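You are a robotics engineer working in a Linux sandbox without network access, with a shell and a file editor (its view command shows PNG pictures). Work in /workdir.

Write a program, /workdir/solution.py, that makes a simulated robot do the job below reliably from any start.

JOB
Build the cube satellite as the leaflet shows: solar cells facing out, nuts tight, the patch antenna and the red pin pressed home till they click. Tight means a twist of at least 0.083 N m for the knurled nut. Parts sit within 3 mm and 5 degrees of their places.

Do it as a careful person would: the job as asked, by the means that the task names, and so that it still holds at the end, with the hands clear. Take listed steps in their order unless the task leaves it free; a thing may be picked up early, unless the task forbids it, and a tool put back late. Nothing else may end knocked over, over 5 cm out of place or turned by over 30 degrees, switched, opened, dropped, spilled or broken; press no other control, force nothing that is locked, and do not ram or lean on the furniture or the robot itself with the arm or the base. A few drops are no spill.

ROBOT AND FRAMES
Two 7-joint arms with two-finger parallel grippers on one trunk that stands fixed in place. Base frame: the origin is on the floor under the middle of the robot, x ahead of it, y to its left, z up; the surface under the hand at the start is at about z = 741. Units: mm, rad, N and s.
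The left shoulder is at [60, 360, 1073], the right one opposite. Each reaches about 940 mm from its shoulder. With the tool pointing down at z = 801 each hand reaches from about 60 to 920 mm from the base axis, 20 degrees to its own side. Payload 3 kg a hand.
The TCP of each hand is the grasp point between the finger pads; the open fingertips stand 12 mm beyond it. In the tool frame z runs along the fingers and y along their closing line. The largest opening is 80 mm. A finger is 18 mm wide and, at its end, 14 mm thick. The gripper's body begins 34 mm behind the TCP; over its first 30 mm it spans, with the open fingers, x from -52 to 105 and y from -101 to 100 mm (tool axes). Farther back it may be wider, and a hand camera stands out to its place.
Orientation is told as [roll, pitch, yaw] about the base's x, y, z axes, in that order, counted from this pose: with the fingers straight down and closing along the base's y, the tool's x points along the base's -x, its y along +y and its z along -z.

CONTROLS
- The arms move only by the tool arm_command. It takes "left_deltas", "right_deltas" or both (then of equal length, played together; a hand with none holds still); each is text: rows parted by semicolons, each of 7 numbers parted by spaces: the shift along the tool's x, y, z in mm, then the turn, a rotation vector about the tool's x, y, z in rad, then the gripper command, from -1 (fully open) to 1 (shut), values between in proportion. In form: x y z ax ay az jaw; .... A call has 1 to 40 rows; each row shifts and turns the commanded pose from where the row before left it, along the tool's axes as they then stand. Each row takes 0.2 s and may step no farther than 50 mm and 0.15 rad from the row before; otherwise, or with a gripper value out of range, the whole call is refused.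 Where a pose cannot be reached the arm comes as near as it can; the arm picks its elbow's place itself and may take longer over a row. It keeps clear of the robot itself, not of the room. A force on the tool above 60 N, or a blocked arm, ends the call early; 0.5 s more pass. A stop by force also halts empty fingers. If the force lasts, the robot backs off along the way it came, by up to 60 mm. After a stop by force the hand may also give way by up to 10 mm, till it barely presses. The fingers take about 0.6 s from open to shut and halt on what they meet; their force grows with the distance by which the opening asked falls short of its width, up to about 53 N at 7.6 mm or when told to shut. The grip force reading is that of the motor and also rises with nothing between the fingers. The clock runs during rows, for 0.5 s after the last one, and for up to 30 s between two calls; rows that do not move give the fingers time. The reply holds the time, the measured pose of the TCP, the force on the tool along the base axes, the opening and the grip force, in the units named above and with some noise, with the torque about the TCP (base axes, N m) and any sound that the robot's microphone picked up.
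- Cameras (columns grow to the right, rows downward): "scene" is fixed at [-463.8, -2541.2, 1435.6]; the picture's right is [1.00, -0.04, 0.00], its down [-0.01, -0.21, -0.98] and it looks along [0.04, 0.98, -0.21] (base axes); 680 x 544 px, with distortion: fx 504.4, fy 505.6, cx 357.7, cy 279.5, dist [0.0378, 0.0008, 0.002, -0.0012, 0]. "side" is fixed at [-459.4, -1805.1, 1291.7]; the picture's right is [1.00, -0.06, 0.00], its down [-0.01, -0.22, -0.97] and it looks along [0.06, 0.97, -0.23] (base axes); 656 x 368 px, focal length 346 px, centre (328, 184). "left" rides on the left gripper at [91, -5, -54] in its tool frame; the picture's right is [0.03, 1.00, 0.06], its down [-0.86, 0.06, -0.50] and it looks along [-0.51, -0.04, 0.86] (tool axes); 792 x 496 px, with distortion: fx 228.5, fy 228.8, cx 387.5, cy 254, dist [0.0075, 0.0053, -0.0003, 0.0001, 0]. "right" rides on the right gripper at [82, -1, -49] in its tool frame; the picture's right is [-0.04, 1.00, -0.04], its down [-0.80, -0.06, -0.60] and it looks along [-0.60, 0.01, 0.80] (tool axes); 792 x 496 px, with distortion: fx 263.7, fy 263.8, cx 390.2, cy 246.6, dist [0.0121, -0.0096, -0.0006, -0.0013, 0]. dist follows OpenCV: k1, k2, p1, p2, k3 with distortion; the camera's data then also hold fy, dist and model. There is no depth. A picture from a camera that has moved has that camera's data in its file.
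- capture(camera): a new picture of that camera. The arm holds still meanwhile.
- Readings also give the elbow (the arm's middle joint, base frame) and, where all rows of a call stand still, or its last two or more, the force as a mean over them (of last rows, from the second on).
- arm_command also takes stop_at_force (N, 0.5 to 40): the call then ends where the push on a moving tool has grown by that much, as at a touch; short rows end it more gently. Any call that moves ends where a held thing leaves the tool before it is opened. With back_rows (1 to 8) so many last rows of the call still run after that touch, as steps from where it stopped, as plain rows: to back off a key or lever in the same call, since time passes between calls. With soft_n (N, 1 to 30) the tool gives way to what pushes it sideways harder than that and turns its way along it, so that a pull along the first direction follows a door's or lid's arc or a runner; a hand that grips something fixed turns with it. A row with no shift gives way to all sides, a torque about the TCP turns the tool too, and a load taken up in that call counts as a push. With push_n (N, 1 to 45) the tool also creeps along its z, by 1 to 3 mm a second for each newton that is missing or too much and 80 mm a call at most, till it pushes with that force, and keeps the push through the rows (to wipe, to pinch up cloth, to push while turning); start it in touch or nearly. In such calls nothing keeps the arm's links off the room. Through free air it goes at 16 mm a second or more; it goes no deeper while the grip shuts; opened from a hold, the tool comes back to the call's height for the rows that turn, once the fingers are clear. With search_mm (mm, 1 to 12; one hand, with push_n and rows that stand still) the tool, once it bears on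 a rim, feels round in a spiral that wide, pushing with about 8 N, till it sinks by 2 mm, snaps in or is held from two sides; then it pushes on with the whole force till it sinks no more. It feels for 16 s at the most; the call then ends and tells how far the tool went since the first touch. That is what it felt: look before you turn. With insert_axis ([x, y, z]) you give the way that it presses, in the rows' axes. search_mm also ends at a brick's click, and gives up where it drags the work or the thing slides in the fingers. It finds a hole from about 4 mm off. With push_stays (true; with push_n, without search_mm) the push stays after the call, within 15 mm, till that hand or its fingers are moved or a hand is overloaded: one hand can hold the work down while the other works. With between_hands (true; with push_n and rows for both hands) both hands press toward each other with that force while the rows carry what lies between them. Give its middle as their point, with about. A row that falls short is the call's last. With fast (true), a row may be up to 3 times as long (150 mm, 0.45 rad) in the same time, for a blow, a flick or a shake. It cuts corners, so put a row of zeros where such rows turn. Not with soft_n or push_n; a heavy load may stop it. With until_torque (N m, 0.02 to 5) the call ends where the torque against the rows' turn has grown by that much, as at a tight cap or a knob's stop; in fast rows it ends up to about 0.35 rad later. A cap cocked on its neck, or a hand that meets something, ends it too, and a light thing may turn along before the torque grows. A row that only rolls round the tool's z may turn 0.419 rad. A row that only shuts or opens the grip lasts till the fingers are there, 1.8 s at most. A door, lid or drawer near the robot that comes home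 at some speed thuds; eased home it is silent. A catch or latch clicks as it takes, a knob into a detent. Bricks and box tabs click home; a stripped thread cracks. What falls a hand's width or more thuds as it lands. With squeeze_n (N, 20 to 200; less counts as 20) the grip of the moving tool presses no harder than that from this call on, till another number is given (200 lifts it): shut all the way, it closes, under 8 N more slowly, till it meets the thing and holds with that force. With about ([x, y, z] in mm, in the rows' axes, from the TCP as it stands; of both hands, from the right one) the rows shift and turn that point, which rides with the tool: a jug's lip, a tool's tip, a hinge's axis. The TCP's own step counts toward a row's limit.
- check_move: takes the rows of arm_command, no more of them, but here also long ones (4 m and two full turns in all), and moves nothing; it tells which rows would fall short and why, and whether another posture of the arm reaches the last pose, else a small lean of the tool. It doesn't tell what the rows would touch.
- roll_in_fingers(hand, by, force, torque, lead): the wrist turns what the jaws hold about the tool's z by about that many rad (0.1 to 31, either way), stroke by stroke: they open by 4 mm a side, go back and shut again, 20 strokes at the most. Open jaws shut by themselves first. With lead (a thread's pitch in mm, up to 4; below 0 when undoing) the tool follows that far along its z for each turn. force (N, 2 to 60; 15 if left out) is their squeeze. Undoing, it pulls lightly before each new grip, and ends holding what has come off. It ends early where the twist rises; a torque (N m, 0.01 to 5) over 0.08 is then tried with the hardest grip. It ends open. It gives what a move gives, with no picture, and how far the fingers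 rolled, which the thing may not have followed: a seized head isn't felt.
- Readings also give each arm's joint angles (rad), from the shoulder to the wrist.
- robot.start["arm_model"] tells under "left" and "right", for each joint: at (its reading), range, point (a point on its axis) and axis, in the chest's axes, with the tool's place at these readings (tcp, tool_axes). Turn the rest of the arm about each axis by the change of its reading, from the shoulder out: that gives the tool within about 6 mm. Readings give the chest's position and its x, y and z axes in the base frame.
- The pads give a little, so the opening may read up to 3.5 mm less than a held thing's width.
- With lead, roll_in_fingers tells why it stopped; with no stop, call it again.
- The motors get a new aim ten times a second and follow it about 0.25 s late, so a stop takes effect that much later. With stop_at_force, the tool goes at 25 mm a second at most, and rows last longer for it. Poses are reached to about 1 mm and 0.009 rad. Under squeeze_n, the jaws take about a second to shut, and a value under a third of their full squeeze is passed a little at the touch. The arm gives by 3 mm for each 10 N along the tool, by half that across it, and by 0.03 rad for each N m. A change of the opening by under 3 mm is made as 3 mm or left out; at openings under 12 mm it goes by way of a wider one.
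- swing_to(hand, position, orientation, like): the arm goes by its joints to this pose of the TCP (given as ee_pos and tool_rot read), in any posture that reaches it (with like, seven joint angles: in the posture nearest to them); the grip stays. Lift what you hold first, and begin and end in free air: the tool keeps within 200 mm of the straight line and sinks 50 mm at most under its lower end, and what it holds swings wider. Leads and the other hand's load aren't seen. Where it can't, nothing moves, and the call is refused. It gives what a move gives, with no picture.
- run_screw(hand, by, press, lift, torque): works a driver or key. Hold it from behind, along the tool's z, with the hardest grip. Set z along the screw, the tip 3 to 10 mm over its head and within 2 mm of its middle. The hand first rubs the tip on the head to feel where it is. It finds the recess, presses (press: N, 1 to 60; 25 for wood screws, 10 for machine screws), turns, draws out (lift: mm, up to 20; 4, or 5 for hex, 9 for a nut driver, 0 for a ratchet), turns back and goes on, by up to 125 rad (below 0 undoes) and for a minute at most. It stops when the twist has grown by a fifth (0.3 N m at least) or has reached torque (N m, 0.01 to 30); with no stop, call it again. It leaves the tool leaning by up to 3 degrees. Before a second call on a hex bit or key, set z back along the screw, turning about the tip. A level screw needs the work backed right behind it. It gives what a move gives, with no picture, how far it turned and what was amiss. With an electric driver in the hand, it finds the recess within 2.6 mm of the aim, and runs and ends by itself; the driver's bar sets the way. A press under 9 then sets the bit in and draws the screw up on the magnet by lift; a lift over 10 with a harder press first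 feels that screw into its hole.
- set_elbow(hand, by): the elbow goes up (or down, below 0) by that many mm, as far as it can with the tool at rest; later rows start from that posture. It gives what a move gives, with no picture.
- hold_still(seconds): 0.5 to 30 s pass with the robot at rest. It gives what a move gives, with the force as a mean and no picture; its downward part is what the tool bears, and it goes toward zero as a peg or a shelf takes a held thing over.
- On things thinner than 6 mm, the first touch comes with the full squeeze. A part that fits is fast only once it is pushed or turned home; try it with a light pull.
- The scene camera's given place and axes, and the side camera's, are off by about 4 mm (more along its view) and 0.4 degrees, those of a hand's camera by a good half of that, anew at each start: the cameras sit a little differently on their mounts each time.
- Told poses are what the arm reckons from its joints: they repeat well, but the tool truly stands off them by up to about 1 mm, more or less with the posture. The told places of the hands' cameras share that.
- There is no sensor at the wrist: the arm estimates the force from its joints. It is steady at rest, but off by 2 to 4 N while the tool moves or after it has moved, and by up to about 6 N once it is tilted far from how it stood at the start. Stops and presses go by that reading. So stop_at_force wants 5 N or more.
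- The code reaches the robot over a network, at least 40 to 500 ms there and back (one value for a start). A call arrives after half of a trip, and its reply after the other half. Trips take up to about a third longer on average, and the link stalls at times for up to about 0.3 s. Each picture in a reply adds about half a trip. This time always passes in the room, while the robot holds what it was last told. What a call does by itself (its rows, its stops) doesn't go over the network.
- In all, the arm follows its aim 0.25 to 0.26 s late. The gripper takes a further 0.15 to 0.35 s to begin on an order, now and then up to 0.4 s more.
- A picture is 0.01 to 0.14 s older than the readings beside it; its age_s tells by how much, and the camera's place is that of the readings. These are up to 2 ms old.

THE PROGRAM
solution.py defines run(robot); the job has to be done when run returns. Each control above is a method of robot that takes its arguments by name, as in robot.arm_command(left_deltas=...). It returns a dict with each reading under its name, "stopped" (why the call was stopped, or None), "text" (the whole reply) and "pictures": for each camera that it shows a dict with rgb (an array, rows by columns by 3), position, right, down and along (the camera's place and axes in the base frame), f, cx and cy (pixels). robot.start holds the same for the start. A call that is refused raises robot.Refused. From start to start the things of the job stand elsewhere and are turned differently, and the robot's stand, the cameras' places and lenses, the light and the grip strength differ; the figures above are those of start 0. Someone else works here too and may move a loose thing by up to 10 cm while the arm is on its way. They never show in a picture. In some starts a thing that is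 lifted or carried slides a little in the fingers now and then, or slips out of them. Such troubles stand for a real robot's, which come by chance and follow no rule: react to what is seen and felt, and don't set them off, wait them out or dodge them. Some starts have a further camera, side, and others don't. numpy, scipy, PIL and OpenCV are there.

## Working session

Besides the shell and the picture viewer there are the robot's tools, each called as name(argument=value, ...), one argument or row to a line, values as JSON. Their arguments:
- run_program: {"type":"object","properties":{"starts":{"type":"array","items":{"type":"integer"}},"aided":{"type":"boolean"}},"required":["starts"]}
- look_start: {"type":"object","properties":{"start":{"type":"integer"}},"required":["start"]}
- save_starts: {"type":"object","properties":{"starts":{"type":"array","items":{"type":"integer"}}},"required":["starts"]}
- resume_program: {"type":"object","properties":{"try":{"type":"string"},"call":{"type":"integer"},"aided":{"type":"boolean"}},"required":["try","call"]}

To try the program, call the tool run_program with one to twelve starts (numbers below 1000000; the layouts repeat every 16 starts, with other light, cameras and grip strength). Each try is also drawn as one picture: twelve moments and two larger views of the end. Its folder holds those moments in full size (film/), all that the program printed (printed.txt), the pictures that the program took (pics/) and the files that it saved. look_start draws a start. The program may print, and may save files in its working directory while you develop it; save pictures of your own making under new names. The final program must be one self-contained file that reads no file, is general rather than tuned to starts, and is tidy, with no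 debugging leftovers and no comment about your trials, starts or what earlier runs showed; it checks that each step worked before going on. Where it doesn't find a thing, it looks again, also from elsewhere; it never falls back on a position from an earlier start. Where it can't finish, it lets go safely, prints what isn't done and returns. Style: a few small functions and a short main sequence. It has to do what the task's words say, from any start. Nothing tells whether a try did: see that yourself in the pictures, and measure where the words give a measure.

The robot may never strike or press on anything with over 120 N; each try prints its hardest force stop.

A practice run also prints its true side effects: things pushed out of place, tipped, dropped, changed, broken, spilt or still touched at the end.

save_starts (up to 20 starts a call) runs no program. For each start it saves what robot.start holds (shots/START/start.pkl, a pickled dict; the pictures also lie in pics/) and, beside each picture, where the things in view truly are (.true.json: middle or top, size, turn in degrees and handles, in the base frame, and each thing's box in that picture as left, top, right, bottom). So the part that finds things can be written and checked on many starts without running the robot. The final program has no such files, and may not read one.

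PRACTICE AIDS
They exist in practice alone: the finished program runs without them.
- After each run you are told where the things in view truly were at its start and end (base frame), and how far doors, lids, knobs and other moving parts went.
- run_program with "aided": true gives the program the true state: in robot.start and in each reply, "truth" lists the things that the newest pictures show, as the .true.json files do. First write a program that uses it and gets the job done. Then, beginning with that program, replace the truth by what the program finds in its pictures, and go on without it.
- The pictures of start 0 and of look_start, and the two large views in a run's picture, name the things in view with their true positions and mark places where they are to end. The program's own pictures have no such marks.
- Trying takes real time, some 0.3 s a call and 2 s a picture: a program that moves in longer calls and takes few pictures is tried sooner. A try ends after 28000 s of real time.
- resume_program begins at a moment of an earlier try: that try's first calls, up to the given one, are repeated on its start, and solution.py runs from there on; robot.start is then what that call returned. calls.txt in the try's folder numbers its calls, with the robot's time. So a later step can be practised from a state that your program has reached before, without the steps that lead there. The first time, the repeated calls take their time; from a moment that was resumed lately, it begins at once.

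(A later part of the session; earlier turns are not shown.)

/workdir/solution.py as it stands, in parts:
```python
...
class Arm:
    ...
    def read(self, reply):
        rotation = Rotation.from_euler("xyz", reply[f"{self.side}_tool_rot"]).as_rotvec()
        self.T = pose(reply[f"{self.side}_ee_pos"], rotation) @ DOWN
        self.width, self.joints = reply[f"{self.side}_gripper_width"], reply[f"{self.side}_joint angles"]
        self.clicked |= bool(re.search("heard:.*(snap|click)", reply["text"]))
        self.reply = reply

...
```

```bash
cd /workdir && cat src/f_find.py src/g_bench.py; cat t14.py; cat x/m9.py
```

```text
# ---------------------------------------------------------------- finding things in views from above

CELL = 2.0
GRID = np.stack(np.meshgrid(np.arange(420, 1060, CELL), np.arange(-680, 680, CELL), [0.0], indexing="ij"), -1)[:, :, 0]


def cells(points):
    """The grid's indices under the points."""
    index = np.rint((points[..., :2] - GRID[0, 0, :2]) / CELL).astype(int)
    return tuple(np.moveaxis(np.clip(index, 0, np.array(GRID.shape[:2]) - 1), -1, 0))


def from_above(view, z):
    """The picture laid on the grid at that height, and how well it shows each cell."""
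    uv = view.pixels(GRID + z * Z)
    sight = view.T[:3, 3] - GRID - z * Z
    weight = view.sample(uv, view.clear) * np.maximum(sight[..., 2], 0) ** 3 / norm(sight) ** 5
    return view.sample(uv), (1e5 * weight).astype(np.float32)


def stencil(kind, yaw, scale):
    """The kind's edges and coloured spots from above, to be laid over a grain and a colour map."""
    edges = kind.shape.edges
    edges = edges[(abs(edges[:, 2] - kind.level) < 7.5) & (abs(edges[:, 5]) < 0.7)]
    points = edges[:, :3] + edges[:, 9:] * np.cross(edges[:, 3:6], Z)
    half = int(scale * norm(points[:, :2]).max() / CELL) + 3
    image = np.zeros((2 * half + 1, 2 * half + 1, 3), np.float32)
    copies = kind.turns[0] // kind.turns[1]
    for k in range(copies):
        R = spin(yaw + 2 * np.pi * k / kind.turns[0])[:2, :2]
        twice = 2 * np.arctan2(*(edges[:, 3:5] @ R.T).T) + np.pi
        for places, values in ((points[:, :2], np.c_[np.cos(twice), np.sin(twice), 0 * twice]), (kind.spots, Z)):
            index = np.rint(scale * places @ R.T / CELL).astype(int) + half
            np.add.at(image, tuple(index.T), values / len(places) / copies)
    return cv2.GaussianBlur(image, (0, 0), 0.5)


def likely_poses(kind, views, floor, scale, number, allowed=True):
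    """The poses on the floor, with their scores, in which the kind's outline and colour match best."""
    total, weights = 0, 1e-3
    for view in views:
        image, weight = from_above(view, floor + scale * kind.level)
        total = total + weight[..., None] * np.dstack([grain_of(image), kind.colour(*cv2.split(image))])
        weights = weights + weight[..., None]
    maps = cv2.split((total / weights).astype(np.float32))
    period = 2 * np.pi / kind.turns[0]
    yaws = np.linspace(0, period, int(period * norm(kind.shape.edges[:, :2]).mean() / 3) + 1, endpoint=False)
    scores = []
    for yaw in yaws:
        a, b, colour = (cv2.filter2D(m, -1, s) for m, s in zip(maps, cv2.split(stencil(kind, yaw, scale))))
        scores.append((a + b) * np.minimum(colour, 0.7) * allowed)
    score, best = np.max(scores, 0), np.argmax(scores, 0)
    peaks = np.argwhere((score == ndimage.maximum_filter(score, 5)) & (score > 0.4 * score.max()) & (score > 0.005))
    found = [(score[i, j], pose(GRID[i, j] + floor * Z, yaws[best[i, j]] * Z)) for i, j in peaks]
    return sorted(found, key=lambda one: -one[0])[:number]


def best_views(views, point, number=3):
    def merit(view):
        sight = view.T[:3, 3] - point
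        return view.sees(point + 25 * np.array([X, Y, -X, -Y, 0 * Z])).mean() * sight[2] ** 3 / norm(sight) ** 5
    return sorted(views, key=merit)[-number:]


def colour_share(thing, views, others=()):
    """How many of the thing's spots show its colour, in the view that shows most."""
    kind = thing.kind
    points = thing.at(np.c_[kind.spots, np.full(len(kind.spots), kind.level)])
    shares = [kind.colour(*view.sample(view.pixels(points)[None])[0].T)[view.sees(points, others)] for view in views]
    return max(share.sum() / max(len(share), 1) for share in shares)


def footprint(things, margin):
    mask = np.zeros(GRID.shape[:2], np.uint8)
    for thing in things:
        corners = cells(thing.at(thing.shape.corners))
        cv2.fillConvexPoly(mask, cv2.convexHull(np.int32(corners).T[:, ::-1].copy()), 1)
    return distance_to(mask) <= margin


def distance_to(mask):
    return CELL * cv2.distanceTransform((mask == 0).astype(np.uint8), cv2.DIST_L2, 5).clip(0, 1e3)


def bare_mat(views, table):
    """The cells in which the table's blue mat is seen, and the cells of the whole mat."""
    seen, weights = 0, 1e-3
    for view in views:
        image, weight = from_above(view, table)
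        light = image.sum(2) + 1
        hue = image / light[..., None]
        bluish = (weight > 0.1 * weight.max()) & (hue[..., 2] > 1.15 * hue[..., 0])
        if bluish.sum() > 2000:
            mat = np.median(hue[bluish], 0)
            alike = (norm(hue - mat) < 0.5 * norm(mat - 1 / 3)) & (light > 0.55 * np.median(light[bluish]))
            seen, weights = seen + weight * alike, weights + weight
    bare = ndimage.binary_opening(seen / weights > 0.2, iterations=2)
    labels, _ = ndimage.label(bare)
    bare &= np.bincount(labels.ravel())[labels] > 3000
    outline = cv2.convexHull(np.int32(np.argwhere(bare)[:, ::-1]))
    return bare, cv2.fillConvexPoly(np.zeros(bare.shape, np.uint8), outline, 1) > 0


# ---------------------------------------------------------------- what is known of the table and the things on it

SEEN, SLACK = 0.4, 4.0
LOOSE_KINDS = (RACK, DECK, RADIO, BATTERY, COMPUTER, PATCH, NUT, SPACER, PIN)


@dataclass
class Bench:
    """used: the parts that are built in, in the frame's nominal axes. bare, mat, ground: maps on the grid."""
    table: float = 755.0
    frame: Thing = None
    loose: list = field(default_factory=list)
    used: list = field(default_factory=list)
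    bare: np.ndarray = None
    mat: np.ndarray = None
    ground: np.ndarray = 0.0
    rack_home: np.ndarray = None
    slack: float = 0.0

    @property
    def scale(self):
        return self.frame.scale

    @property
    def rack(self):
        if not self.all_of(RACK):
            raise Trouble("the rack is not to be seen")
        return self.all_of(RACK)[0]

    def draft(self):
        """A copy to plan with, which allows for the frame and the rack ending a little off their planned places."""
        return replace(self, frame=replace(self.frame), loose=[*map(replace, self.loose)], used=[*self.used], slack=SLACK)

    def things(self, *without):
        return [thing for thing in (self.frame, *self.loose) if thing not in without]

    def all_of(self, kind):
        return [thing for thing in self.loose if thing.kind.name == kind.name]

    def built_in(self, kind):
        return sum(part.kind.name == kind.name for part in self.used)

    def missing(self, kind):
        return kind.count - len(self.all_of(kind)) - self.built_in(kind)

    def single_out_panel(self):
        """Makes the foremost panel in the rack a thing of its own."""
        slot, self.rack.shape = SLOTS[self.built_in(PANEL)], rack_shape(self.built_in(PANEL) + 1)
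        self.loose.append(Thing(PANEL.shape, self.rack.T @ shift(*self.scale * slot[:3, 3]), self.scale, PANEL))

    def build_in(self, part, seat):
        self.loose.remove(part)
        self.used.append(replace(part, T=seat))
        self.frame.shape = Shape().join(self.frame.shape).join(part.shape, seat, edges=part.kind not in (PANEL, NUT, PIN))

    def find_frame(self, views):
        """Finds the empty frame, whose size and foot give the kit's scale and the table's height."""
        poses = [found for z in range(729, 754, 6) for found in likely_poses(FRAME, views, z, 0.96, 2)]
        tries = []
        for _, T in sorted(poses, key=lambda one: -one[0])[:4]:
            near = best_views(views, T[:3, 3])
            for scale in (0.92, 0.96, 1.0):
                tries.append(fit(Thing(frame_shape(), T, scale, FRAME), near, (5, 5, 5, 1e-4, 1e-4, 0.1, 0.02)))
        best = best_of(tries)
        near = best_views(views, best.T[:3, 3])
        tries = [fit(replace(best, T=best.T @ turn), near, (5, 5, 5, 1e-4, 1e-4, 0.1, 0.02)) for turn in QUARTERS]
        self.frame = best_of(tries)
        self.table = self.frame.T[2, 3]
        return self.frame.support > SEEN

    def find_frame_again(self, views):
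        """Finds the frame by its foot or, once that is on, by the deck."""
        mark = next((part for part in self.used if part.kind is DECK), Thing(None, np.eye(4), kind=FRAME))
        height, frame = self.scale * mark.T[2, 3], self.frame
        poses = likely_poses(mark.kind, views, self.table + height, self.scale, 3, self.mat)
        tries = [fit(replace(frame, T=T), best_views(views, T[:3, 3]))
                 for T in [frame.T, *(shift(z=-height) @ T @ turn for _, T in poses for turn in QUARTERS)]]
        best = max(tries, key=lambda one: one.support - 0.02 * abs(yaw_of(inv(frame.T) @ one.T)))
        if best.support > SEEN:
            frame.T = best.T

    def find_loose(self, views, kept=()):
        former, self.loose = self.loose, [*kept]
        self.bare, self.mat = bare_mat(views, self.table)
        for kind in LOOSE_KINDS:
            self.find(kind, views, former)

    def map_trays(self):
        """Wide things that hide the mat are trays with a floor and a rim if parts lie on them, else rise like the leaflet."""
        standing = footprint([thing for thing in self.things() if thing.T[2, 3] < self.table + 2], 4)
        inside = distance_to(self.bare | standing | ~self.mat)
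        wide, _ = ndimage.label((distance_to(inside > 68) < 100) & (inside > 0))
        trays = np.isin(wide, [wide[cells(thing.T[:3, 3])] for thing in self.loose])
        self.ground = (wide > 0) * np.where(trays, np.where(inside < 9, 11, 4), 5 + 1.5 * inside)

    def place_of(self, seat):
        """A pose that is given in the frame's nominal axes, in the base's."""
        return self.frame.T @ pose(self.scale * seat[:3, 3], turn_of(seat))

    def seat_at(self, place):
        seat = inv(self.frame.T) @ place
        return pose(seat[:3, 3] / self.scale, turn_of(seat))

    def room_under(self, points, things, aimed_at=None):
        """By how much the points could sink before one of them touches something."""
        room = (points[:, 2] - self.table - self.ground[cells(points)]).min()
        for thing in things:
            low, high = thing.shape.boxes.transpose(1, 2, 0)
            near = points[points[:, 2] < thing.T[2, 3] + high[2].max() + room]
            margin = 1.5 + self.slack * (thing.kind in (FRAME, RACK) and thing is not aimed_at)
            near = near[np.hypot(*(near[:, :2] - thing.T[:2, 3]).T) < thing.shape.radius + 2 * margin]
            if len(near):
                x, y, z = thing.local(near).T[..., None]
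                over = (x > low[0] - margin) & (x < high[0] + margin) & (y > low[1] - margin) & (y < high[1] + margin)
                room = np.min(thing.scale * (z - high[2])[over], initial=room)
        return room

    def floor_under(self, thing):
        around = footprint([thing], 10) & ~footprint([thing], 3)
        return self.table + 4 * (self.bare[around].mean() < 0.3)

    def sightings(self, kind, views, former):
        """Things of the kind, each with its merit, where the views suggest one or one lay before."""
        allowed = self.mat & (GRID[..., 0] < 1000) & (self.ground < 12) & ~footprint(self.things(), 2)
        poses = likely_poses(kind, views, self.table + 2, self.scale, 2 * self.missing(kind) + 2, allowed)
        poses += [(1.25 * best, thing.T) for best, _ in poses[:1] for thing in former if thing.kind is kind]
        shape = rack_shape(self.built_in(PANEL)) if kind is RACK else kind.shape
        for score, T in poses:
            T = shift(z=self.floor_under(Thing(shape, T, self.scale)) - T[2, 3]) @ T
            for k in range(kind.turns[0] // kind.turns[1]):
                thing = Thing(shape, T @ spin(2 * np.pi * k / kind.turns[0]), self.scale, kind)
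                thing = fit(thing, best_views(views, T[:3, 3]), reaches=FAR[1:], others=self.things())
                yield score * (thing.support - 0.15 * (kind in FALLEN)), thing

    def find(self, kind, views, former):
        """Adds the things of the kind, standing or fallen, that the views show and that are not known yet."""
        kinds = [one for one in (kind, *FALLEN) if one.name == kind.name and self.missing(kind)]
        for _, thing in sorted((seen for one in kinds for seen in self.sightings(one, views, former)), key=lambda seen: -seen[0]):
            taken = footprint(self.things(), 2)[cells(thing.T[:3, 3])]
            if self.missing(kind) and not taken and thing.support > SEEN and colour_share(thing, views) > 0.4:
                self.loose.append(thing)
from dev import *
_s=Bench.sightings
def show(self,kind,views,former):
    r=sorted(_s(self,kind,views,former),key=lambda x:-x[0])
    if kind.name[:3] in('knu','spa'): print('  ',kind.name[:3],FALLEN.index(kind) if kind in FALLEN else '-',' '.join('%.0f/%.0f(%.0f,%.0f)'%(1000*m,100*t.support,*t.T[:2,3]) for m,t in r[:5]))
    return r
Bench.sightings=show
for run,label,vs in (('033','dropped',range(-4,0)),('029_start43','step13',range(63,67)),('029_start43','step14',range(70,74)),('030_start50','survey',range(6))):
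    B=state(run,label); L=runlog(run); V=[L['view'](i) for i in vs]; B.loose=[]; print(run)
    B.find_loose(V); print([(t.kind.name[:3],t.kind in FALLEN and FALLEN.index(t.kind),*t.T[:2,3].round().astype(int).tolist()) for t in B.loose if t.kind.name[:3] in('knu','spa')])
FAST=False
if FAST: Builder.screw_on=lambda b,arm,step: None
_print=print
def print(*a): say('PRINT',*a)
def main(b):
    B=b.bench
    try:
        if not STATE:
            b.survey(); say('table',B.table,'size',B.scale*130,[a.lens[:3,3] for a in b.arms],[(t.kind.name[:4],int(100*t.support)) for t in B.loose]); keep(b,'survey')
        if not B.used: b.persist(b.arrange); keep(b,'arranged')
        for i,step in list(enumerate(STEPS))[len(B.used):]:
            if step.kind is DECK: b.put_rack_back(); keep(b,'rack')
            b.mount(step); truth(step.kind.name[-3:],'frame'); keep(b,'step%d'%i)
        print('done'); _print('done')
    except (Trouble,Failure) as e: print('STOPPED',e); _print('STOPPED',e)
    b.finish()
```

```bash
cd /workdir && cat src/h_plan.py; cat x/log.py; cat mk.py; cat sm.sh tr.sh cs.sh
```

```text
# ---------------------------------------------------------------- the leaflet's steps, and how to take the parts

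@dataclass(eq=False)
class Step:
    """seats: equally good end poses in the frame's axes. entry: how far above them the part first meets its guide.

    bite: how far it has to be led on from there before it may be let go.
    """
    kind: Kind
    seats: list
    entry: float
    bite: float = 11.0


def threaded(kind, z, x=0.0, y=0.0, bite=11.0):
    turns = min(kind.turns[1], 12)
    return Step(kind, [shift(x, y, z) @ spin(2 * np.pi * k / turns) for k in range(turns)], ROD_TIP - z, bite)


def storey(board, z):
    return [threaded(board, z), threaded(SPACER, z + 1.6, -33, 0), threaded(SPACER, z + 1.6, 33, 4)]


STACK = [*storey(BATTERY, 22), *storey(COMPUTER, 51.6), threaded(RADIO, 81.2)]
WALLS = 4 * [Step(PANEL, [turn @ shift(0, -47.1, 16.1) for turn in QUARTERS], RAIL_TOP - 16.1)]
TOP = [threaded(DECK, 83.6), *(threaded(NUT, 114, x, y, 4) for x, y in RODS),
       Step(PIN, [shift(0, -36, 124.5) @ spin(2 * yaw) @ spin(np.pi / 2, Y) @ shift(z=-7) for yaw in ROUND], 17, 10),
       Step(PATCH, [shift(z=126.3) @ turn for turn in QUARTERS], 5.4, 3)]
STEPS = STACK + WALLS + TOP
GAP = 4.0


@dataclass
class Grip:
    """tool: the tool's pose in the part's axes. goal: the part's pose at the end."""
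    arm: Arm
    part: Thing
    tool: np.ndarray
    width: float
    goal: np.ndarray
    cost: float

    @property
    def opening(self):
        return min(max(self.width + 2 * GAP, 12.5), 80)

    def skin(self, T):
        return self.arm.skin(T @ self.tool, self.opening)


@lru_cache
def holds(kind, scale):
    """The tool's poses in the axes of such a part, with the widths there and how awkward they are."""
    found = []
    for (x, y, tips, yaw, width), half, lean in product(kind.grips, (0, np.pi), np.radians(range(-45, 46, 9))):
        place = scale * np.array([x, y, tips]) + (12 * np.cos(lean) + 9 * abs(np.sin(lean))) * Z
        found.append((shift(*place) @ spin(yaw + half) @ spin(lean, Y) @ DOWN, scale * width,
                      10 * abs(lean) + np.hypot(x, y) / 10 + (tips - kind.grips[0][2]) / 4))
    return [np.array(column) for column in zip(*found)]


def grips(arms, part, goals, slack):
    """The ways within reach to take the part and bring it to one of the goals, the easiest first."""
    tools, widths, awkward = holds(part.kind, part.scale)
    found = []
    for arm, goal in product(arms, goals):
        starts, ends = part.T @ tools, goal @ tools
        cost = (awkward + arm.strain(starts, slack) + arm.strain(ends, slack) + 10 * (1 + ends[:, 2, 2])
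                + arm.wrist(starts)[0] / 1000)
        found += [Grip(arm, part, tools[i], widths[i], goal, cost[i])
                  for i in np.flatnonzero(np.isfinite(cost) & (ends[:, 2, 2] < -0.69))]
    return sorted(found, key=lambda grip: grip.cost)


def roomy_grips(bench, arms, part, goals, lift=0.0):
    """The grips with room for the hand, both at the part and that far above the goal."""
    others = bench.things(part)
    for grip in grips(arms, part, goals, bench.slack):
        if (bench.room_under(grip.skin(part.T), [part, *others], part) > 0.5
                and bench.room_under(grip.skin(grip.goal), others, bench.frame if lift else None) > -lift):
            yield grip


def grip_for(bench, arms, step, parts=None):
    """The easiest grip by which the step can be done, or None."""
    seats = [seat for seat in step.seats if all(norm((seat - part.T)[:3, 3]) > 1 for part in bench.used)]
    lift = bench.scale * step.entry - step.bite - 4
    choices = [next(roomy_grips(bench, arms, part, [bench.place_of(seat @ inv(part.kind.fall)) for seat in seats], lift), None)
               for part in parts or bench.all_of(step.kind)]
    return min(filter(None, choices), key=lambda grip: grip.cost, default=None)


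# ---------------------------------------------------------------- bringing things within reach

@contextmanager
def imagined(thing, T):
    thing.T, real = T, thing.T
    try:
        yield
    finally:
        thing.T = real


def soles(thing, poses):
    """For each of the poses, points that cover the thing's underside."""
    corners = thing.scale * thing.shape.corners
    sole = lattice(*np.linspace(corners.min(0), corners.max(0), 15).T[:2], [0])
    return sole @ poses[:, :3, :3].transpose(0, 2, 1) + poses[:, None, :3, 3]


def effort(thing, poses):
    return norm(soles(thing, poses) - soles(thing, thing.T[None])).mean(1)


def shoulder_distances(arms, poses):
    return np.array([norm(poses[:, :2, 3] - arm.shoulder[:2]) for arm in arms])


def poses_on_mat(bench, thing, turns, pitch):
    """Poses of the thing all over the mat, turned from its own by these angles."""
    places = GRID[::pitch, ::pitch][bench.mat[::pitch, ::pitch]] + bench.table * Z
    poses = np.tile([spin(yaw_of(thing.T) + turn) for turn in np.radians(turns)], (len(places), 1, 1, 1))
    poses[..., :3, 3] = places[:, None]
    return poses.reshape(-1, 4, 4)


def free_poses(bench, arms, thing, blocked=False):
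    """Poses within reach to put the thing down in, the roomy and near ones first."""
    poses = poses_on_mat(bench, thing, range(-180, 180, 45) if thing is not bench.frame else (-30, 0, 30), 25)
    poses = poses[(shoulder_distances(arms, poses).min(0) < 840) & (abs(poses[:, 1, 3]) < 590)]
    free = distance_to(footprint(bench.things(thing), 0) | (bench.ground > 0) | ~bench.mat | blocked)
    room = free[cells(soles(thing, poses))].min(1)
    cost = effort(thing, poses) + 4 * np.maximum(90 - room, 0) + 3 * np.maximum(shoulder_distances(arms, poses).min(0) - 740, 0)
    return poses[room > 10][cost[room > 10].argsort()][:500]


def clearance(bench, grip):
    """How much room there is under the hand and the part on the level way to the goal."""
    way = between(grip.part.T, grip.goal, 13)
    if not all(np.isfinite(grip.arm.strain(T @ grip.tool)) for T in way):
        return -np.inf
    swept = np.vstack(soles(grip.part, way))
    points = [swept[~footprint([grip.part], 4)[cells(swept)]], *map(grip.skin, way)]
    return bench.room_under(np.vstack(points), bench.things(grip.part))


def drag_to(bench, arms, goal):
    """The grip by which the rack can be slid to the goal, or None."""
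    return next((grip for grip in roomy_grips(bench, arms, bench.rack, [goal]) if clearance(bench, grip) > -1), None)


def can_take(bench, arms, thing):
    return any(roomy_grips(bench, arms, thing, [thing.T]))


def carry_to(bench, arms, thing, poses, useful=lambda: True):
    """The grip that brings the thing to the first of the poses in which it is useful."""
    for T in poses if can_take(bench, arms, thing) else []:
        with imagined(thing, T):
            if not useful() or (footprint([thing], 3) & footprint(bench.things(thing), 0)).any():
                continue
        for grip in roomy_grips(bench, arms, thing, [T]):
            if np.isfinite(clearance(bench, grip)):
                return grip
    raise Trouble(f"there is no way to bring the {thing.kind.name} to a better place")


def regrip(bench, arms, step):
    """The grip that lays a part for the step where it can be taken as the step needs."""
    if step.kind is PANEL or not bench.all_of(step.kind):
        raise Trouble(f"there is no {step.kind.name} to be taken")
    part = bench.all_of(step.kind)[0]
    if part.kind is UPTURNED_NUT:
        return carry_to(bench, arms, part, free_poses(bench, arms, part) @ on_side(17, 5))
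    return carry_to(bench, arms, part, free_poses(bench, arms, part), lambda: grip_for(bench, arms, step, [part]))


def lane_to(rack, goal):
    return footprint([replace(rack, T=T) for T in between(rack.T, goal, 13)], 0)


def rack_goals(bench, arms):
    """Poses to which the rack can be slid so that its panels are in reach."""
    rack, goals = bench.rack, []
    free = distance_to((bench.ground > 0) | ~bench.mat) + 10 * footprint([rack], 2)
    poses = np.concatenate([[rack.T], poses_on_mat(bench, rack, range(-72, 73, 12), 7)])
    for slot in SLOTS[bench.built_in(PANEL):]:
        far = shoulder_distances(arms, poses @ shift(*rack.scale * slot[:3, 3])).min(0)
        poses = poses[far < np.where(effort(rack, poses) > 0, 778, 788)]
    for T in poses[effort(rack, poses).argsort()]:
        way = between(rack.T, T, 13)
        if free[cells(soles(rack, way))].min() > 6 and all(effort(replace(rack, T=T), old[None]) > 25 for old in goals):
            goals.append(T)
            if len(goals) == 60:
                break
    return goals


def arrangements(bench, arms):
    """Stands for the frame that both arms reach, each with a goal for the rack; the likely best first."""
    frame, rack = bench.frame, bench.rack
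    stands = np.concatenate([[frame.T], poses_on_mat(bench, frame, range(-45, 45, 15), 5)])
    stands = stands[shoulder_distances(arms, stands).max(0) < 780]
    under, moved = cells(soles(frame, stands)), effort(frame, stands)
    parts = distance_to(footprint(bench.things(frame, rack), 0))
    base = (np.maximum(shoulder_distances(arms, stands).max(0) - 725, 0) ** 2 / 100 + 0.01 * moved + 6 * (moved > 0)
            + 0.05 * np.maximum(90 - parts[under].min(1), 0))
    plans = []
    for T in rack_goals(bench, arms):
        lane = lane_to(rack, T)
        room = distance_to(lane | (bench.ground > 0) | ~bench.mat)[under].min(1)
        cost = base + 150 / (room + 0.1) + 0.03 * effort(rack, T[None]) + 8 * (np.minimum(parts[under].min(1), parts[lane].min()) < 10)
        for _ in range(4):
            stand = stands[cost.argmin()]
            repeats = sum(norm((stand - plan[1])[:3, 3]) < 30 for plan in plans)
            plans.append((cost.min() + repeats, stand, T))
            cost[norm((stands - stand)[:, :3, 3]) < 45] = np.inf
    return sorted(plans, key=lambda plan: plan[0])


def rearranging(bench, arms, stand, goal):
    """Yields the grips, one after the other, that bring the frame to the stand and the rack to its goal."""
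    frame, rack, wary = bench.frame, bench.rack, replace(bench, slack=SLACK)
    lane = lane_to(rack, goal)
    needed = lane | footprint([replace(frame, T=stand)], 0)

    def handy(frame_at=stand, rack_at=goal):
        early = any(step.kind is part.kind for step in STACK)
        with imagined(frame, frame_at), imagined(rack, rack_at if early else rack.T):
            return can_take(wary, arms, part)

    def frame_aside(useful):
        return carry_to(bench, arms, frame, [stand, *free_poses(bench, arms, frame, lane)], useful)

    for part in bench.things(frame, rack):
        if (footprint([part], 10) & needed).any() or (not handy() and handy(np.eye(4), rack.T)):
            if not handy(frame.T, rack.T):
                yield frame_aside(lambda: can_take(wary, arms, part))
            yield carry_to(bench, arms, part, free_poses(bench, arms, part, needed), handy)
    for tolerance in 1, 5, 8:
        if effort(rack, goal[None]) > tolerance:
            if (footprint([frame], 3) & lane).any() or not drag_to(bench, arms, goal):
                yield frame_aside(lambda: drag_to(wary, arms, goal))
            yield drag_to(bench, arms, goal)
    if effort(frame, stand[None]) > 6:
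        yield carry_to(bench, arms, frame, [stand])


def tidying(bench, arms):
    """Yields the grips that bring the rack back to where it stood."""
    if effort(bench.rack, bench.rack_home[None]) > 15:
        yield from rearranging(bench, arms, bench.frame.T, bench.rack_home)


def rehearse(bench, arms, stand, goal):
    """How hard the rest of the job would be with this arrangement."""
    bench, cost = bench.draft(), 0.0
    for nut in bench.all_of(NUT):
        nut.kind = NUT
    try:
        for grip in rearranging(bench, arms, stand, goal):
            far = effort(grip.part, grip.goal[None])[0] / 100 - clearance(bench, grip) / 5
            grip.part.T, cost = grip.goal, cost + 3 + far * (grip.part.kind is FRAME)
        for step in STEPS[len(bench.used):]:
            if step.kind is PANEL:
                bench.single_out_panel()
            for grip in tidying(bench, arms) if step.kind is DECK else []:
                grip.part.T, cost = grip.goal, cost + 20 * (grip.part is not bench.rack)
            if not grip_for(bench, arms, step):
                grip = regrip(bench, arms, step)
                grip.part.T, cost = grip.goal, cost + 3 + grip.cost
            grip = grip_for(bench, arms, step)
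            bench.build_in(grip.part, bench.seat_at(grip.goal))
            cost += grip.cost
    except Trouble:
        return 1e4 - 100 * len(bench.used)
    return cost


def best_arrangement(bench, arms):
    plans, costs = arrangements(bench, arms)[:30], []
    for cost, *plan in plans:
        if sum(one < 1e3 for one in costs) == 10 or cost + 3 * (len(STEPS) - len(bench.used)) > min(costs, default=np.inf):
            break
        costs.append(cost + rehearse(bench, arms, *plan))
    if not costs:
        raise Trouble("there is no room for the frame and the rack within reach")
    return plans[np.argmin(costs)][1:]
# ---- development wrapper: logs calls, views and fits; saves/restores state for resume
import pickle,base64,zlib,traceback,sys,time as _time
np.set_printoptions(suppress=True,precision=2,linewidth=200)
KINDS={k.name:k for k in(FRAME,PANEL,*LOOSE_KINDS)}
LOG={'views':[],'fits':[]}; _out=[]; NCALL=[0]; TRUTH=[[]]
def say(*a): _out.append(' '.join(str(x) for x in a))
class Spy:
    def __init__(s,r): s.r=r; s.start=r.start; s.Refused=r.Refused
    def __getattr__(s,name):
        def call(**kw):
            r=getattr(s.r,name)(**kw); NCALL[0]+=1; s.last=r
            if r.get('truth'): TRUTH[0]=r['truth']
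            if name!='capture':
                side=kw.get('hand') or('left' if 'left_deltas' in kw else 'right'); o={k:v for k,v in kw.items() if 'deltas' not in k and k!='hand'}
                extra=[l for l in r['text'].split('\n') if l and not l.startswith(('left_','right_','time_s','chest','truth','left joints allow','right joints allow'))]
                say('#%d'%NCALL[0],side[0],name[:4],o or '',np.array(r[side+'_ee_pos']),'F',np.array(r[side+'_wrist_force']),'Tz',r[side+'_ft_torque'][2],'w',r[side+'_gripper_width'],r[side+'_finger_force'],'q%.1f,%.1f'%tuple(r[side+'_joint angles'][1:3]),' | '.join(extra)[:400].replace('the force on the tool changed by as much as was asked; the commanded pose now lies on the row\'s line, as far along as the tool got','FORCE'))
            return r
        return call
_view_of=Arm.view_of
def view_of(self,reply):
    v=_view_of(self,reply); v.id=len(LOG['views']); p=dict(reply['pictures'][self.side]); p['rgb']=cv2.imencode('.jpg',np.ascontiguousarray(p['rgb'][...,::-1]),[cv2.IMWRITE_JPEG_QUALITY,96,cv2.IMWRITE_JPEG_SAMPLING_FACTOR,cv2.IMWRITE_JPEG_SAMPLING_FACTOR_444])[1]
    LOG['views'].append(dict(pic=p,side=self.side,tool=v.tool,width=self.width,call=NCALL[0],truth=reply.get('truth'),lens=self.lens)); say('#%d'%NCALL[0],'view',v.id,self.side); return v
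Arm.view_of=view_of
_fit=fit
def pack(t): return dict(kind=t.kind.name if t.kind else None,T=t.T.copy(),scale=t.scale,support=t.support,shape=None if t.kind and t.shape is t.kind.shape else(t.shape.edges,t.shape.boxes))
def unpack(d):
    k=KINDS.get(d['kind']); s=Shape()
    if d['shape'] is None: s=k.shape
    else: s.edges,s.boxes=d['shape']
    return Thing(s,d['T'],d['scale'],k,d['support'])
def fit(thing,views,*a,**kw):
    r=_fit(thing,views,*a,**kw); f=sys._getframe(1)
    while f.f_code.co_name.startswith(('<','best_of')): f=f.f_back
    who=f.f_code.co_name
    if not who.startswith('find'):
        e=inv(thing.T)@r.T; LOG['fits'].append(dict(who=who,given=pack(thing),thing=pack(r),views=[v.id for v in views],others=[pack(t) for t in views[-1].others[1:]]))
        say('   fit',len(LOG['fits'])-1,who,r.kind.name if r.kind else '',[v.id for v in views],'sup %.2f'%r.support,'at',r.T[:3,3],'%.1f'%np.degrees(yaw_of(r.T)),'moved',e[:3,3],np.degrees(turn_of(e)))
    return r
Arm.call_number=NCALL
STATES={}
def keep(b,label):
    B=b.bench; d={k:v for k,v in B.__dict__.items() if k not in('frame','loose','used')}
    if d.get('ground') is not None: d['ground']=d['ground'].astype(np.int16)
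    STATES[NCALL[0]]=zlib.compress(pickle.dumps(dict(label=label,frame=pack(B.frame),loose=[pack(t) for t in B.loose],used=[pack(t) for t in B.used],rest=d,own={k:v for k,v in b.__dict__.items() if k not in('robot','bench','arms','grip')},arms=[{k:getattr(a,k) for k in('lens','aim','mount','opening')} for a in b.arms])))
    say('=== STATE',label,'call',NCALL[0],'t',b.arms[0].reply['time_s'],b.arms[1].reply['time_s'],'real %.0f'%(_time.time()-_T0))
def begin(robot):
    robot=Spy(robot)
    if not STATE: return Builder(robot)
    NCALL[0],s=min(((c,pickle.loads(zlib.decompress(base64.b64decode(z)))) for c,z in STATE),key=lambda x:sum(norm(a['aim'][:3,3]-robot.start[k+'_ee_pos']) for a,k in zip(x[1]['arms'],('left','right'))))
    robot.start=dict(robot.start,pictures={k:dict(rgb=np.zeros((8,8,3),np.uint8),position=Z,right=X,down=Y,along=Z,f=1,cx=0,cy=0) for k in('left','right')})
    b=Builder(robot); B=b.bench; B.frame=unpack(s['frame']); B.table=B.frame.T[2,3]; B.__dict__.update(s['rest']); B.loose=[unpack(t) for t in s['loose']]; B.used=[Thing(KINDS[k].shape,np.eye(4),1,KINDS[k]) if isinstance(k,str) else unpack(k) for k in s['used']]; b.__dict__.update(s.get('own',{}))
    for a,d in zip(b.arms,s['arms']): a.__dict__.update(d)
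    return b
def truth(*names):
    for t in TRUTH[0]:
        if any(n in t['name'] for n in names): say('   true',t['name'],t['centre'],t['yaw'],t['tilt'],t['foot_top_z'])
_T0=_time.time()
def run(robot):
    try: main(begin(robot))
    except Exception: say(traceback.format_exc()[-900:]); _print(_out[-1][-200:])
    open('log.txt','w').write('\n'.join(_out)+'\n'); pickle.dump(LOG,open('log.pkl','wb')); pickle.dump(STATES,open('states.pkl','wb'))
import glob,sys,pickle,base64,zlib
# usage: mk.py [x/main.py [rundir label]...]   (no args: clean final program)
s=''.join(open(f).read() for f in sorted(glob.glob('/workdir/src/*.py')))
if len(sys.argv)>1:
    st=[]
    for run,label in zip(sys.argv[2::2],sys.argv[3::2]):
        for call,z in pickle.load(open(glob.glob(f'/workdir/runs/{run}*/states.pkl')[0],'rb')).items():
            if pickle.loads(zlib.decompress(z))['label']==label: st.append((call,base64.b64encode(z).decode())); print(run,label,'call',call)
    s+='\n\nSTATE=%r\n'%(st,)+open('/workdir/x/log.py').read()+open(sys.argv[1]).read()
open('/workdir/solution.py','w').write(s)
#!/bin/bash
# sm.sh runprefix : one-line summary per try
for d in runs/$1*; do echo "$(basename $d): $(grep -E "^PRINT|STATE|Trouble|Error|Refused" $d/log.txt | grep -v "raise " | awk '/STATE/{s=$3; t=$NF; next} {sub(/PRINT (Looking again, as )?/,""); sub(/<run_path>./,""); printf "[%s] %s; ", s, $0} END{print "real",t}' | cut -c1-420)"; done
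#!/bin/bash
# tr.sh run before [maxcount] : context before each trouble
grep -m ${3:-3} -B $2 "^PRINT" runs/$1*/log.txt | grep -v "^#[0-9]* view" | sed -e "s/ arm_//; s/{'stop_at_force': \([0-9]*\)}/sf\1/; s/ Tz [-0-9.]*//; s/stopped in row/row/" | tr -s ' ' | cut -c1-${4:-190}
#!/bin/bash
# cs.sh run fromlabel tolabel [width]: compact log section; of a series of like fits only the best
sed -n "/STATE $2 /,/STATE $3 /p" runs/$1*/log.txt | sed -e "s/ arm_//; s/{'stop_at_force': \([0-9]*\)}/sf\1/; s/ Tz [-0-9.]*//; s/stopped in row/row/; s/stops so far.*N//" | tr -s ' ' | grep -v "^#[0-9]* view\|File \|^ *~\|^ *self\|^ *raise" | awk '/^ fit/{split($0,a,"sup "); s=substr(a[2],1,4); if($3!=who && line){print line; line=""; best=0}; who=$3; if(s>=best){best=s; line=$0}; next} {if(line) print line; line=""; best=0; print}' | cut -c1-${4:-150}
```

```bash
cd /workdir && export OMP_NUM_THREADS=1 && python3 mk.py x/m9.py && python3 -m pyflakes solution.py 2>/dev/null | head; python3 -c "import ast;ast.parse(open('solution.py').read())"; timeout 500 python3 u3.py 17 22 2>&1 | tail -8 | cut -c1-300
```

```text
17 25s [705. 662.] >spa r1 >red l1 >fra r3 >rac r12 >fra r3 | ba:l9 <rac l7 re:r13 26s
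22 9s [712. 722.] >fra l3 >red r10 >fra l3 | ba:l5 co:l10 > r1 re:l13 13s
```

run_program(
  starts=[53,54,55,56],
  aided=true,
)

```text
start 53: the program ran to its end; ended at 1815 s after 667 calls; force stops 0; side effects: none; picture: runs/034_start53/film.png
truly, at the start (base frame, mm): satellite frame middle [705.0, 78.0, 812.0], turned -111.0 degrees; battery board middle [791.0, 274.0, 768.0], turned 91.0 degrees; spacer bar middle [780.0, -252.0, 767.0], turned 78.0 degrees; spacer bar middle [790.0, -285.0, 767.0], turned 88.0 degrees; computer board middle [646.0, 391.0, 768.0], turned -179.0 degrees; spacer bar middle [785.0, -324.0, 767.0], turned 73.0 degrees; spacer bar middle [800.0, -367.0, 767.0], turned 101.0 degrees; radio board middle [659.0, 270.0, 762.0], turned -27.0 degrees; antenna deck middle [771.0, 393.0, 778.0], turned 66.0 degrees; solar panel middle [761.0, -71.0, 801.0], turned -93.0 degrees; solar panel middle [795.0, -73.0, 801.0], turned -93.0 degrees; solar panel middle [829.0, -75.0, 801.0], turned -93.0 degrees; solar panel middle [863.0, -77.0, 801.0], turned -93.0 degrees; knurled nut middle [718.0, -216.0, 762.0], turned 132.0 degrees; knurled nut middle [700.0, -260.0, 762.0], turned 116.0 degrees; knurled nut middle [707.0, -307.0, 762.0], turned 43.0 degrees
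truly, at the end (base frame, mm): satellite frame middle [650.0, 63.0, 812.0], turned -81.0 degrees; battery board middle [650.0, 63.0, 786.0], turned -81.0 degrees; spacer bar middle [659.0, 32.0, 787.0], turned -81.0 degrees; spacer bar middle [644.0, 95.0, 816.0], turned -81.0 degrees; computer board middle [649.0, 63.0, 815.0], turned -81.0 degrees; spacer bar middle [645.0, 96.0, 787.0], turned -81.0 degrees; spacer bar middle [659.0, 32.0, 816.0], turned -81.0 degrees; radio board middle [650.0, 63.0, 838.0], turned -81.0 degrees; antenna deck middle [650.0, 63.0, 856.0], turned -81.0 degrees; solar panel middle [604.0, 56.0, 812.0], turned -81.0 degrees; solar panel middle [657.0, 18.0, 812.0], turned 9.0 degrees; solar panel middle [643.0, 109.0, 812.0], turned -171.0 degrees; solar panel middle [695.0, 70.0, 812.0], turned 99.0 degrees; knurled nut middle [630.0, 27.0, 870.0], turned 137.0 degrees; knurled nut middle [674.0, 100.0, 870.0], turned -178.0 degrees; knurled nut middle [688.0, 37.0, 870.0], turned 56.0 degrees
done

start 54: the program ran to its end; ended at 1167 s after 420 calls; force stops 0; side effects: none; picture: runs/034_start54/film.png
truly, at the start (base frame, mm): satellite frame middle [688.0, 39.0, 809.0], turned -88.0 degrees; battery board middle [886.0, 323.0, 767.0], turned -74.0 degrees; spacer bar middle [830.0, -350.0, 767.0], turned 102.0 degrees; spacer bar middle [809.0, -387.0, 767.0], turned 66.0 degrees; computer board middle [889.0, 186.0, 767.0], turned -55.0 degrees; spacer bar middle [782.0, -433.0, 767.0], turned -88.0 degrees; spacer bar middle [805.0, -471.0, 767.0], turned -55.0 degrees; radio board middle [747.0, 202.0, 761.0], turned -33.0 degrees; antenna deck middle [764.0, 367.0, 776.0], turned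 -2.0 degrees; solar panel middle [715.0, -170.0, 798.0], turned -94.0 degrees; solar panel middle [747.0, -172.0, 798.0], turned -94.0 degrees; solar panel middle [780.0, -174.0, 798.0], turned -94.0 degrees; solar panel middle [812.0, -177.0, 798.0], turned -94.0 degrees; knurled nut middle [762.0, -332.0, 762.0], turned -23.0 degrees; knurled nut middle [750.0, -363.0, 762.0], turned 69.0 degrees; knurled nut middle [737.0, -391.0, 762.0], turned 107.0 degrees
truly, at the end (base frame, mm): satellite frame middle [681.0, 11.0, 809.0], turned -105.0 degrees; battery board middle [681.0, 10.0, 784.0], turned -105.0 degrees; computer board middle [681.0, 10.0, 811.0], turned -105.0 degrees; radio board middle [681.0, 10.0, 833.0], turned -105.0 degrees; antenna deck middle [681.0, 11.0, 850.0], turned -105.0 degrees; solar panel middle [639.0, 22.0, 809.0], turned -105.0 degrees; solar panel middle [670.0, -31.0, 809.0], turned -15.0 degrees; solar panel middle [693.0, 53.0, 809.0], turned 165.0 degrees; solar panel middle [723.0, -1.0, 809.0], turned 75.0 degrees; knurled nut middle [762.0, -332.0, 762.0], turned -23.0 degrees; knurled nut middle [750.0, -363.0, 762.0], turned 69.0 degrees; knurled nut middle [737.0, -391.0, 762.0], turned 107.0 degrees; knurled nut middle [716.0, 33.0, 863.0], turned 17.0 degrees; patch antenna middle [678.0, -373.0, 759.0], turned 75.0 degrees; safety pin middle [623.0, -131.0, 756.0], turned 3.0 degrees
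STOPPED the nut does not get tight

start 55: the program ran to its end; ended at 2797 s after 1046 calls; force stops 0; side effects: none; picture: runs/034_start55/film.png
truly, at the start (base frame, mm): satellite frame middle [631.0, -86.0, 799.0], turned 95.0 degrees; battery board middle [661.0, 323.0, 756.0], turned -1.0 degrees; spacer bar middle [772.0, -315.0, 756.0], turned -109.0 degrees; spacer bar middle [741.0, -334.0, 756.0], turned 54.0 degrees; computer board middle [814.0, 192.0, 756.0], turned 31.0 degrees; spacer bar middle [749.0, -372.0, 756.0], turned 87.0 degrees; spacer bar middle [734.0, -421.0, 756.0], turned 50.0 degrees; radio board middle [684.0, 164.0, 750.0], turned -176.0 degrees; antenna deck middle [790.0, 310.0, 765.0], turned 59.0 degrees; solar panel middle [816.0, -54.0, 787.0], turned -108.0 degrees; solar panel middle [847.0, -64.0, 787.0], turned -108.0 degrees; solar panel middle [878.0, -74.0, 787.0], turned -108.0 degrees; solar panel middle [910.0, -84.0, 787.0], turned -108.0 degrees; knurled nut middle [695.0, -298.0, 751.0], turned -40.0 degrees; knurled nut middle [669.0, -309.0, 751.0], turned -7.0 degrees; knurled nut middle [689.0, -363.0, 751.0], turned 106.0 degrees
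truly, at the end (base frame, mm): satellite frame middle [652.0, -36.0, 799.0], turned 81.0 degrees; battery board middle [652.0, -36.0, 773.0], turned 81.0 degrees; spacer bar middle [653.0, -5.0, 802.0], turned -99.0 degrees; computer board middle [652.0, -36.0, 801.0], turned 81.0 degrees; radio board middle [651.0, -36.0, 823.0], turned 81.0 degrees; antenna deck middle [652.0, -36.0, 840.0], turned 81.0 degrees; solar panel middle [695.0, -43.0, 799.0], turned 81.0 degrees; solar panel middle [659.0, 7.0, 799.0], turned 171.0 degrees; solar panel middle [608.0, -29.0, 799.0], turned -99.0 degrees; solar panel middle [644.0, -80.0, 799.0], turned -9.0 degrees; knurled nut middle [681.0, -9.0, 854.0], turned -57.0 degrees; knurled nut middle [619.0, -62.0, 854.0], turned -35.0 degrees; knurled nut middle [675.0, -71.0, 854.0], turned 178.0 degrees; knurled nut middle [625.0, 0.0, 854.0], turned 134.0 degrees; patch antenna middle [624.0, -362.0, 748.0], turned -179.0 degrees; safety pin middle [726.0, -523.0, 745.0], turned 49.0 degrees
STOPPED the troubles do not end

start 56: the program ran to its end; ended at 1749 s after 709 calls; force stops 0; side effects: none; picture: runs/034_start56/film.png
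truly, at the start (base frame, mm): satellite frame middle [786.0, 24.0, 803.0], turned 88.0 degrees; battery board middle [777.0, 229.0, 758.0], turned 73.0 degrees; spacer bar middle [801.0, -257.0, 757.0], turned -72.0 degrees; spacer bar middle [798.0, -313.0, 757.0], turned 105.0 degrees; computer board middle [663.0, 411.0, 758.0], turned 68.0 degrees; spacer bar middle [765.0, -348.0, 757.0], turned 90.0 degrees; spacer bar middle [795.0, -393.0, 757.0], turned 80.0 degrees; radio board middle [627.0, 267.0, 751.0], turned 145.0 degrees; antenna deck middle [806.0, 380.0, 768.0], turned -101.0 degrees; solar panel middle [803.0, -131.0, 791.0], turned -69.0 degrees; solar panel middle [836.0, -119.0, 791.0], turned -69.0 degrees; solar panel middle [868.0, -107.0, 791.0], turned -69.0 degrees; solar panel middle [900.0, -94.0, 791.0], turned -69.0 degrees; knurled nut middle [730.0, -256.0, 752.0], turned 71.0 degrees; knurled nut middle [734.0, -292.0, 752.0], turned 123.0 degrees; knurled nut middle [707.0, -333.0, 752.0], turned -35.0 degrees
truly, at the end (base frame, mm): satellite frame middle [658.0, 53.0, 803.0], turned 32.0 degrees; battery board middle [657.0, 54.0, 776.0], turned 32.0 degrees; spacer bar middle [683.0, 74.0, 807.0], turned -148.0 degrees; spacer bar middle [683.0, 74.0, 777.0], turned 32.0 degrees; computer board middle [658.0, 53.0, 805.0], turned 32.0 degrees; spacer bar middle [630.0, 36.0, 807.0], turned 32.0 degrees; spacer bar middle [630.0, 36.0, 777.0], turned 32.0 degrees; radio board middle [658.0, 53.0, 828.0], turned 32.0 degrees; antenna deck middle [658.0, 53.0, 847.0], turned 32.0 degrees; solar panel middle [682.0, 14.0, 803.0], turned 32.0 degrees; solar panel middle [633.0, 93.0, 803.0], turned -148.0 degrees; solar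 panel middle [618.0, 29.0, 803.0], turned -58.0 degrees; solar panel middle [697.0, 78.0, 803.0], turned 122.0 degrees; knurled nut middle [699.0, 49.0, 861.0], turned -42.0 degrees; knurled nut middle [646.0, 11.0, 861.0], turned 20.0 degrees; knurled nut middle [668.0, 99.0, 861.0], turned -147.0 degrees
done
```

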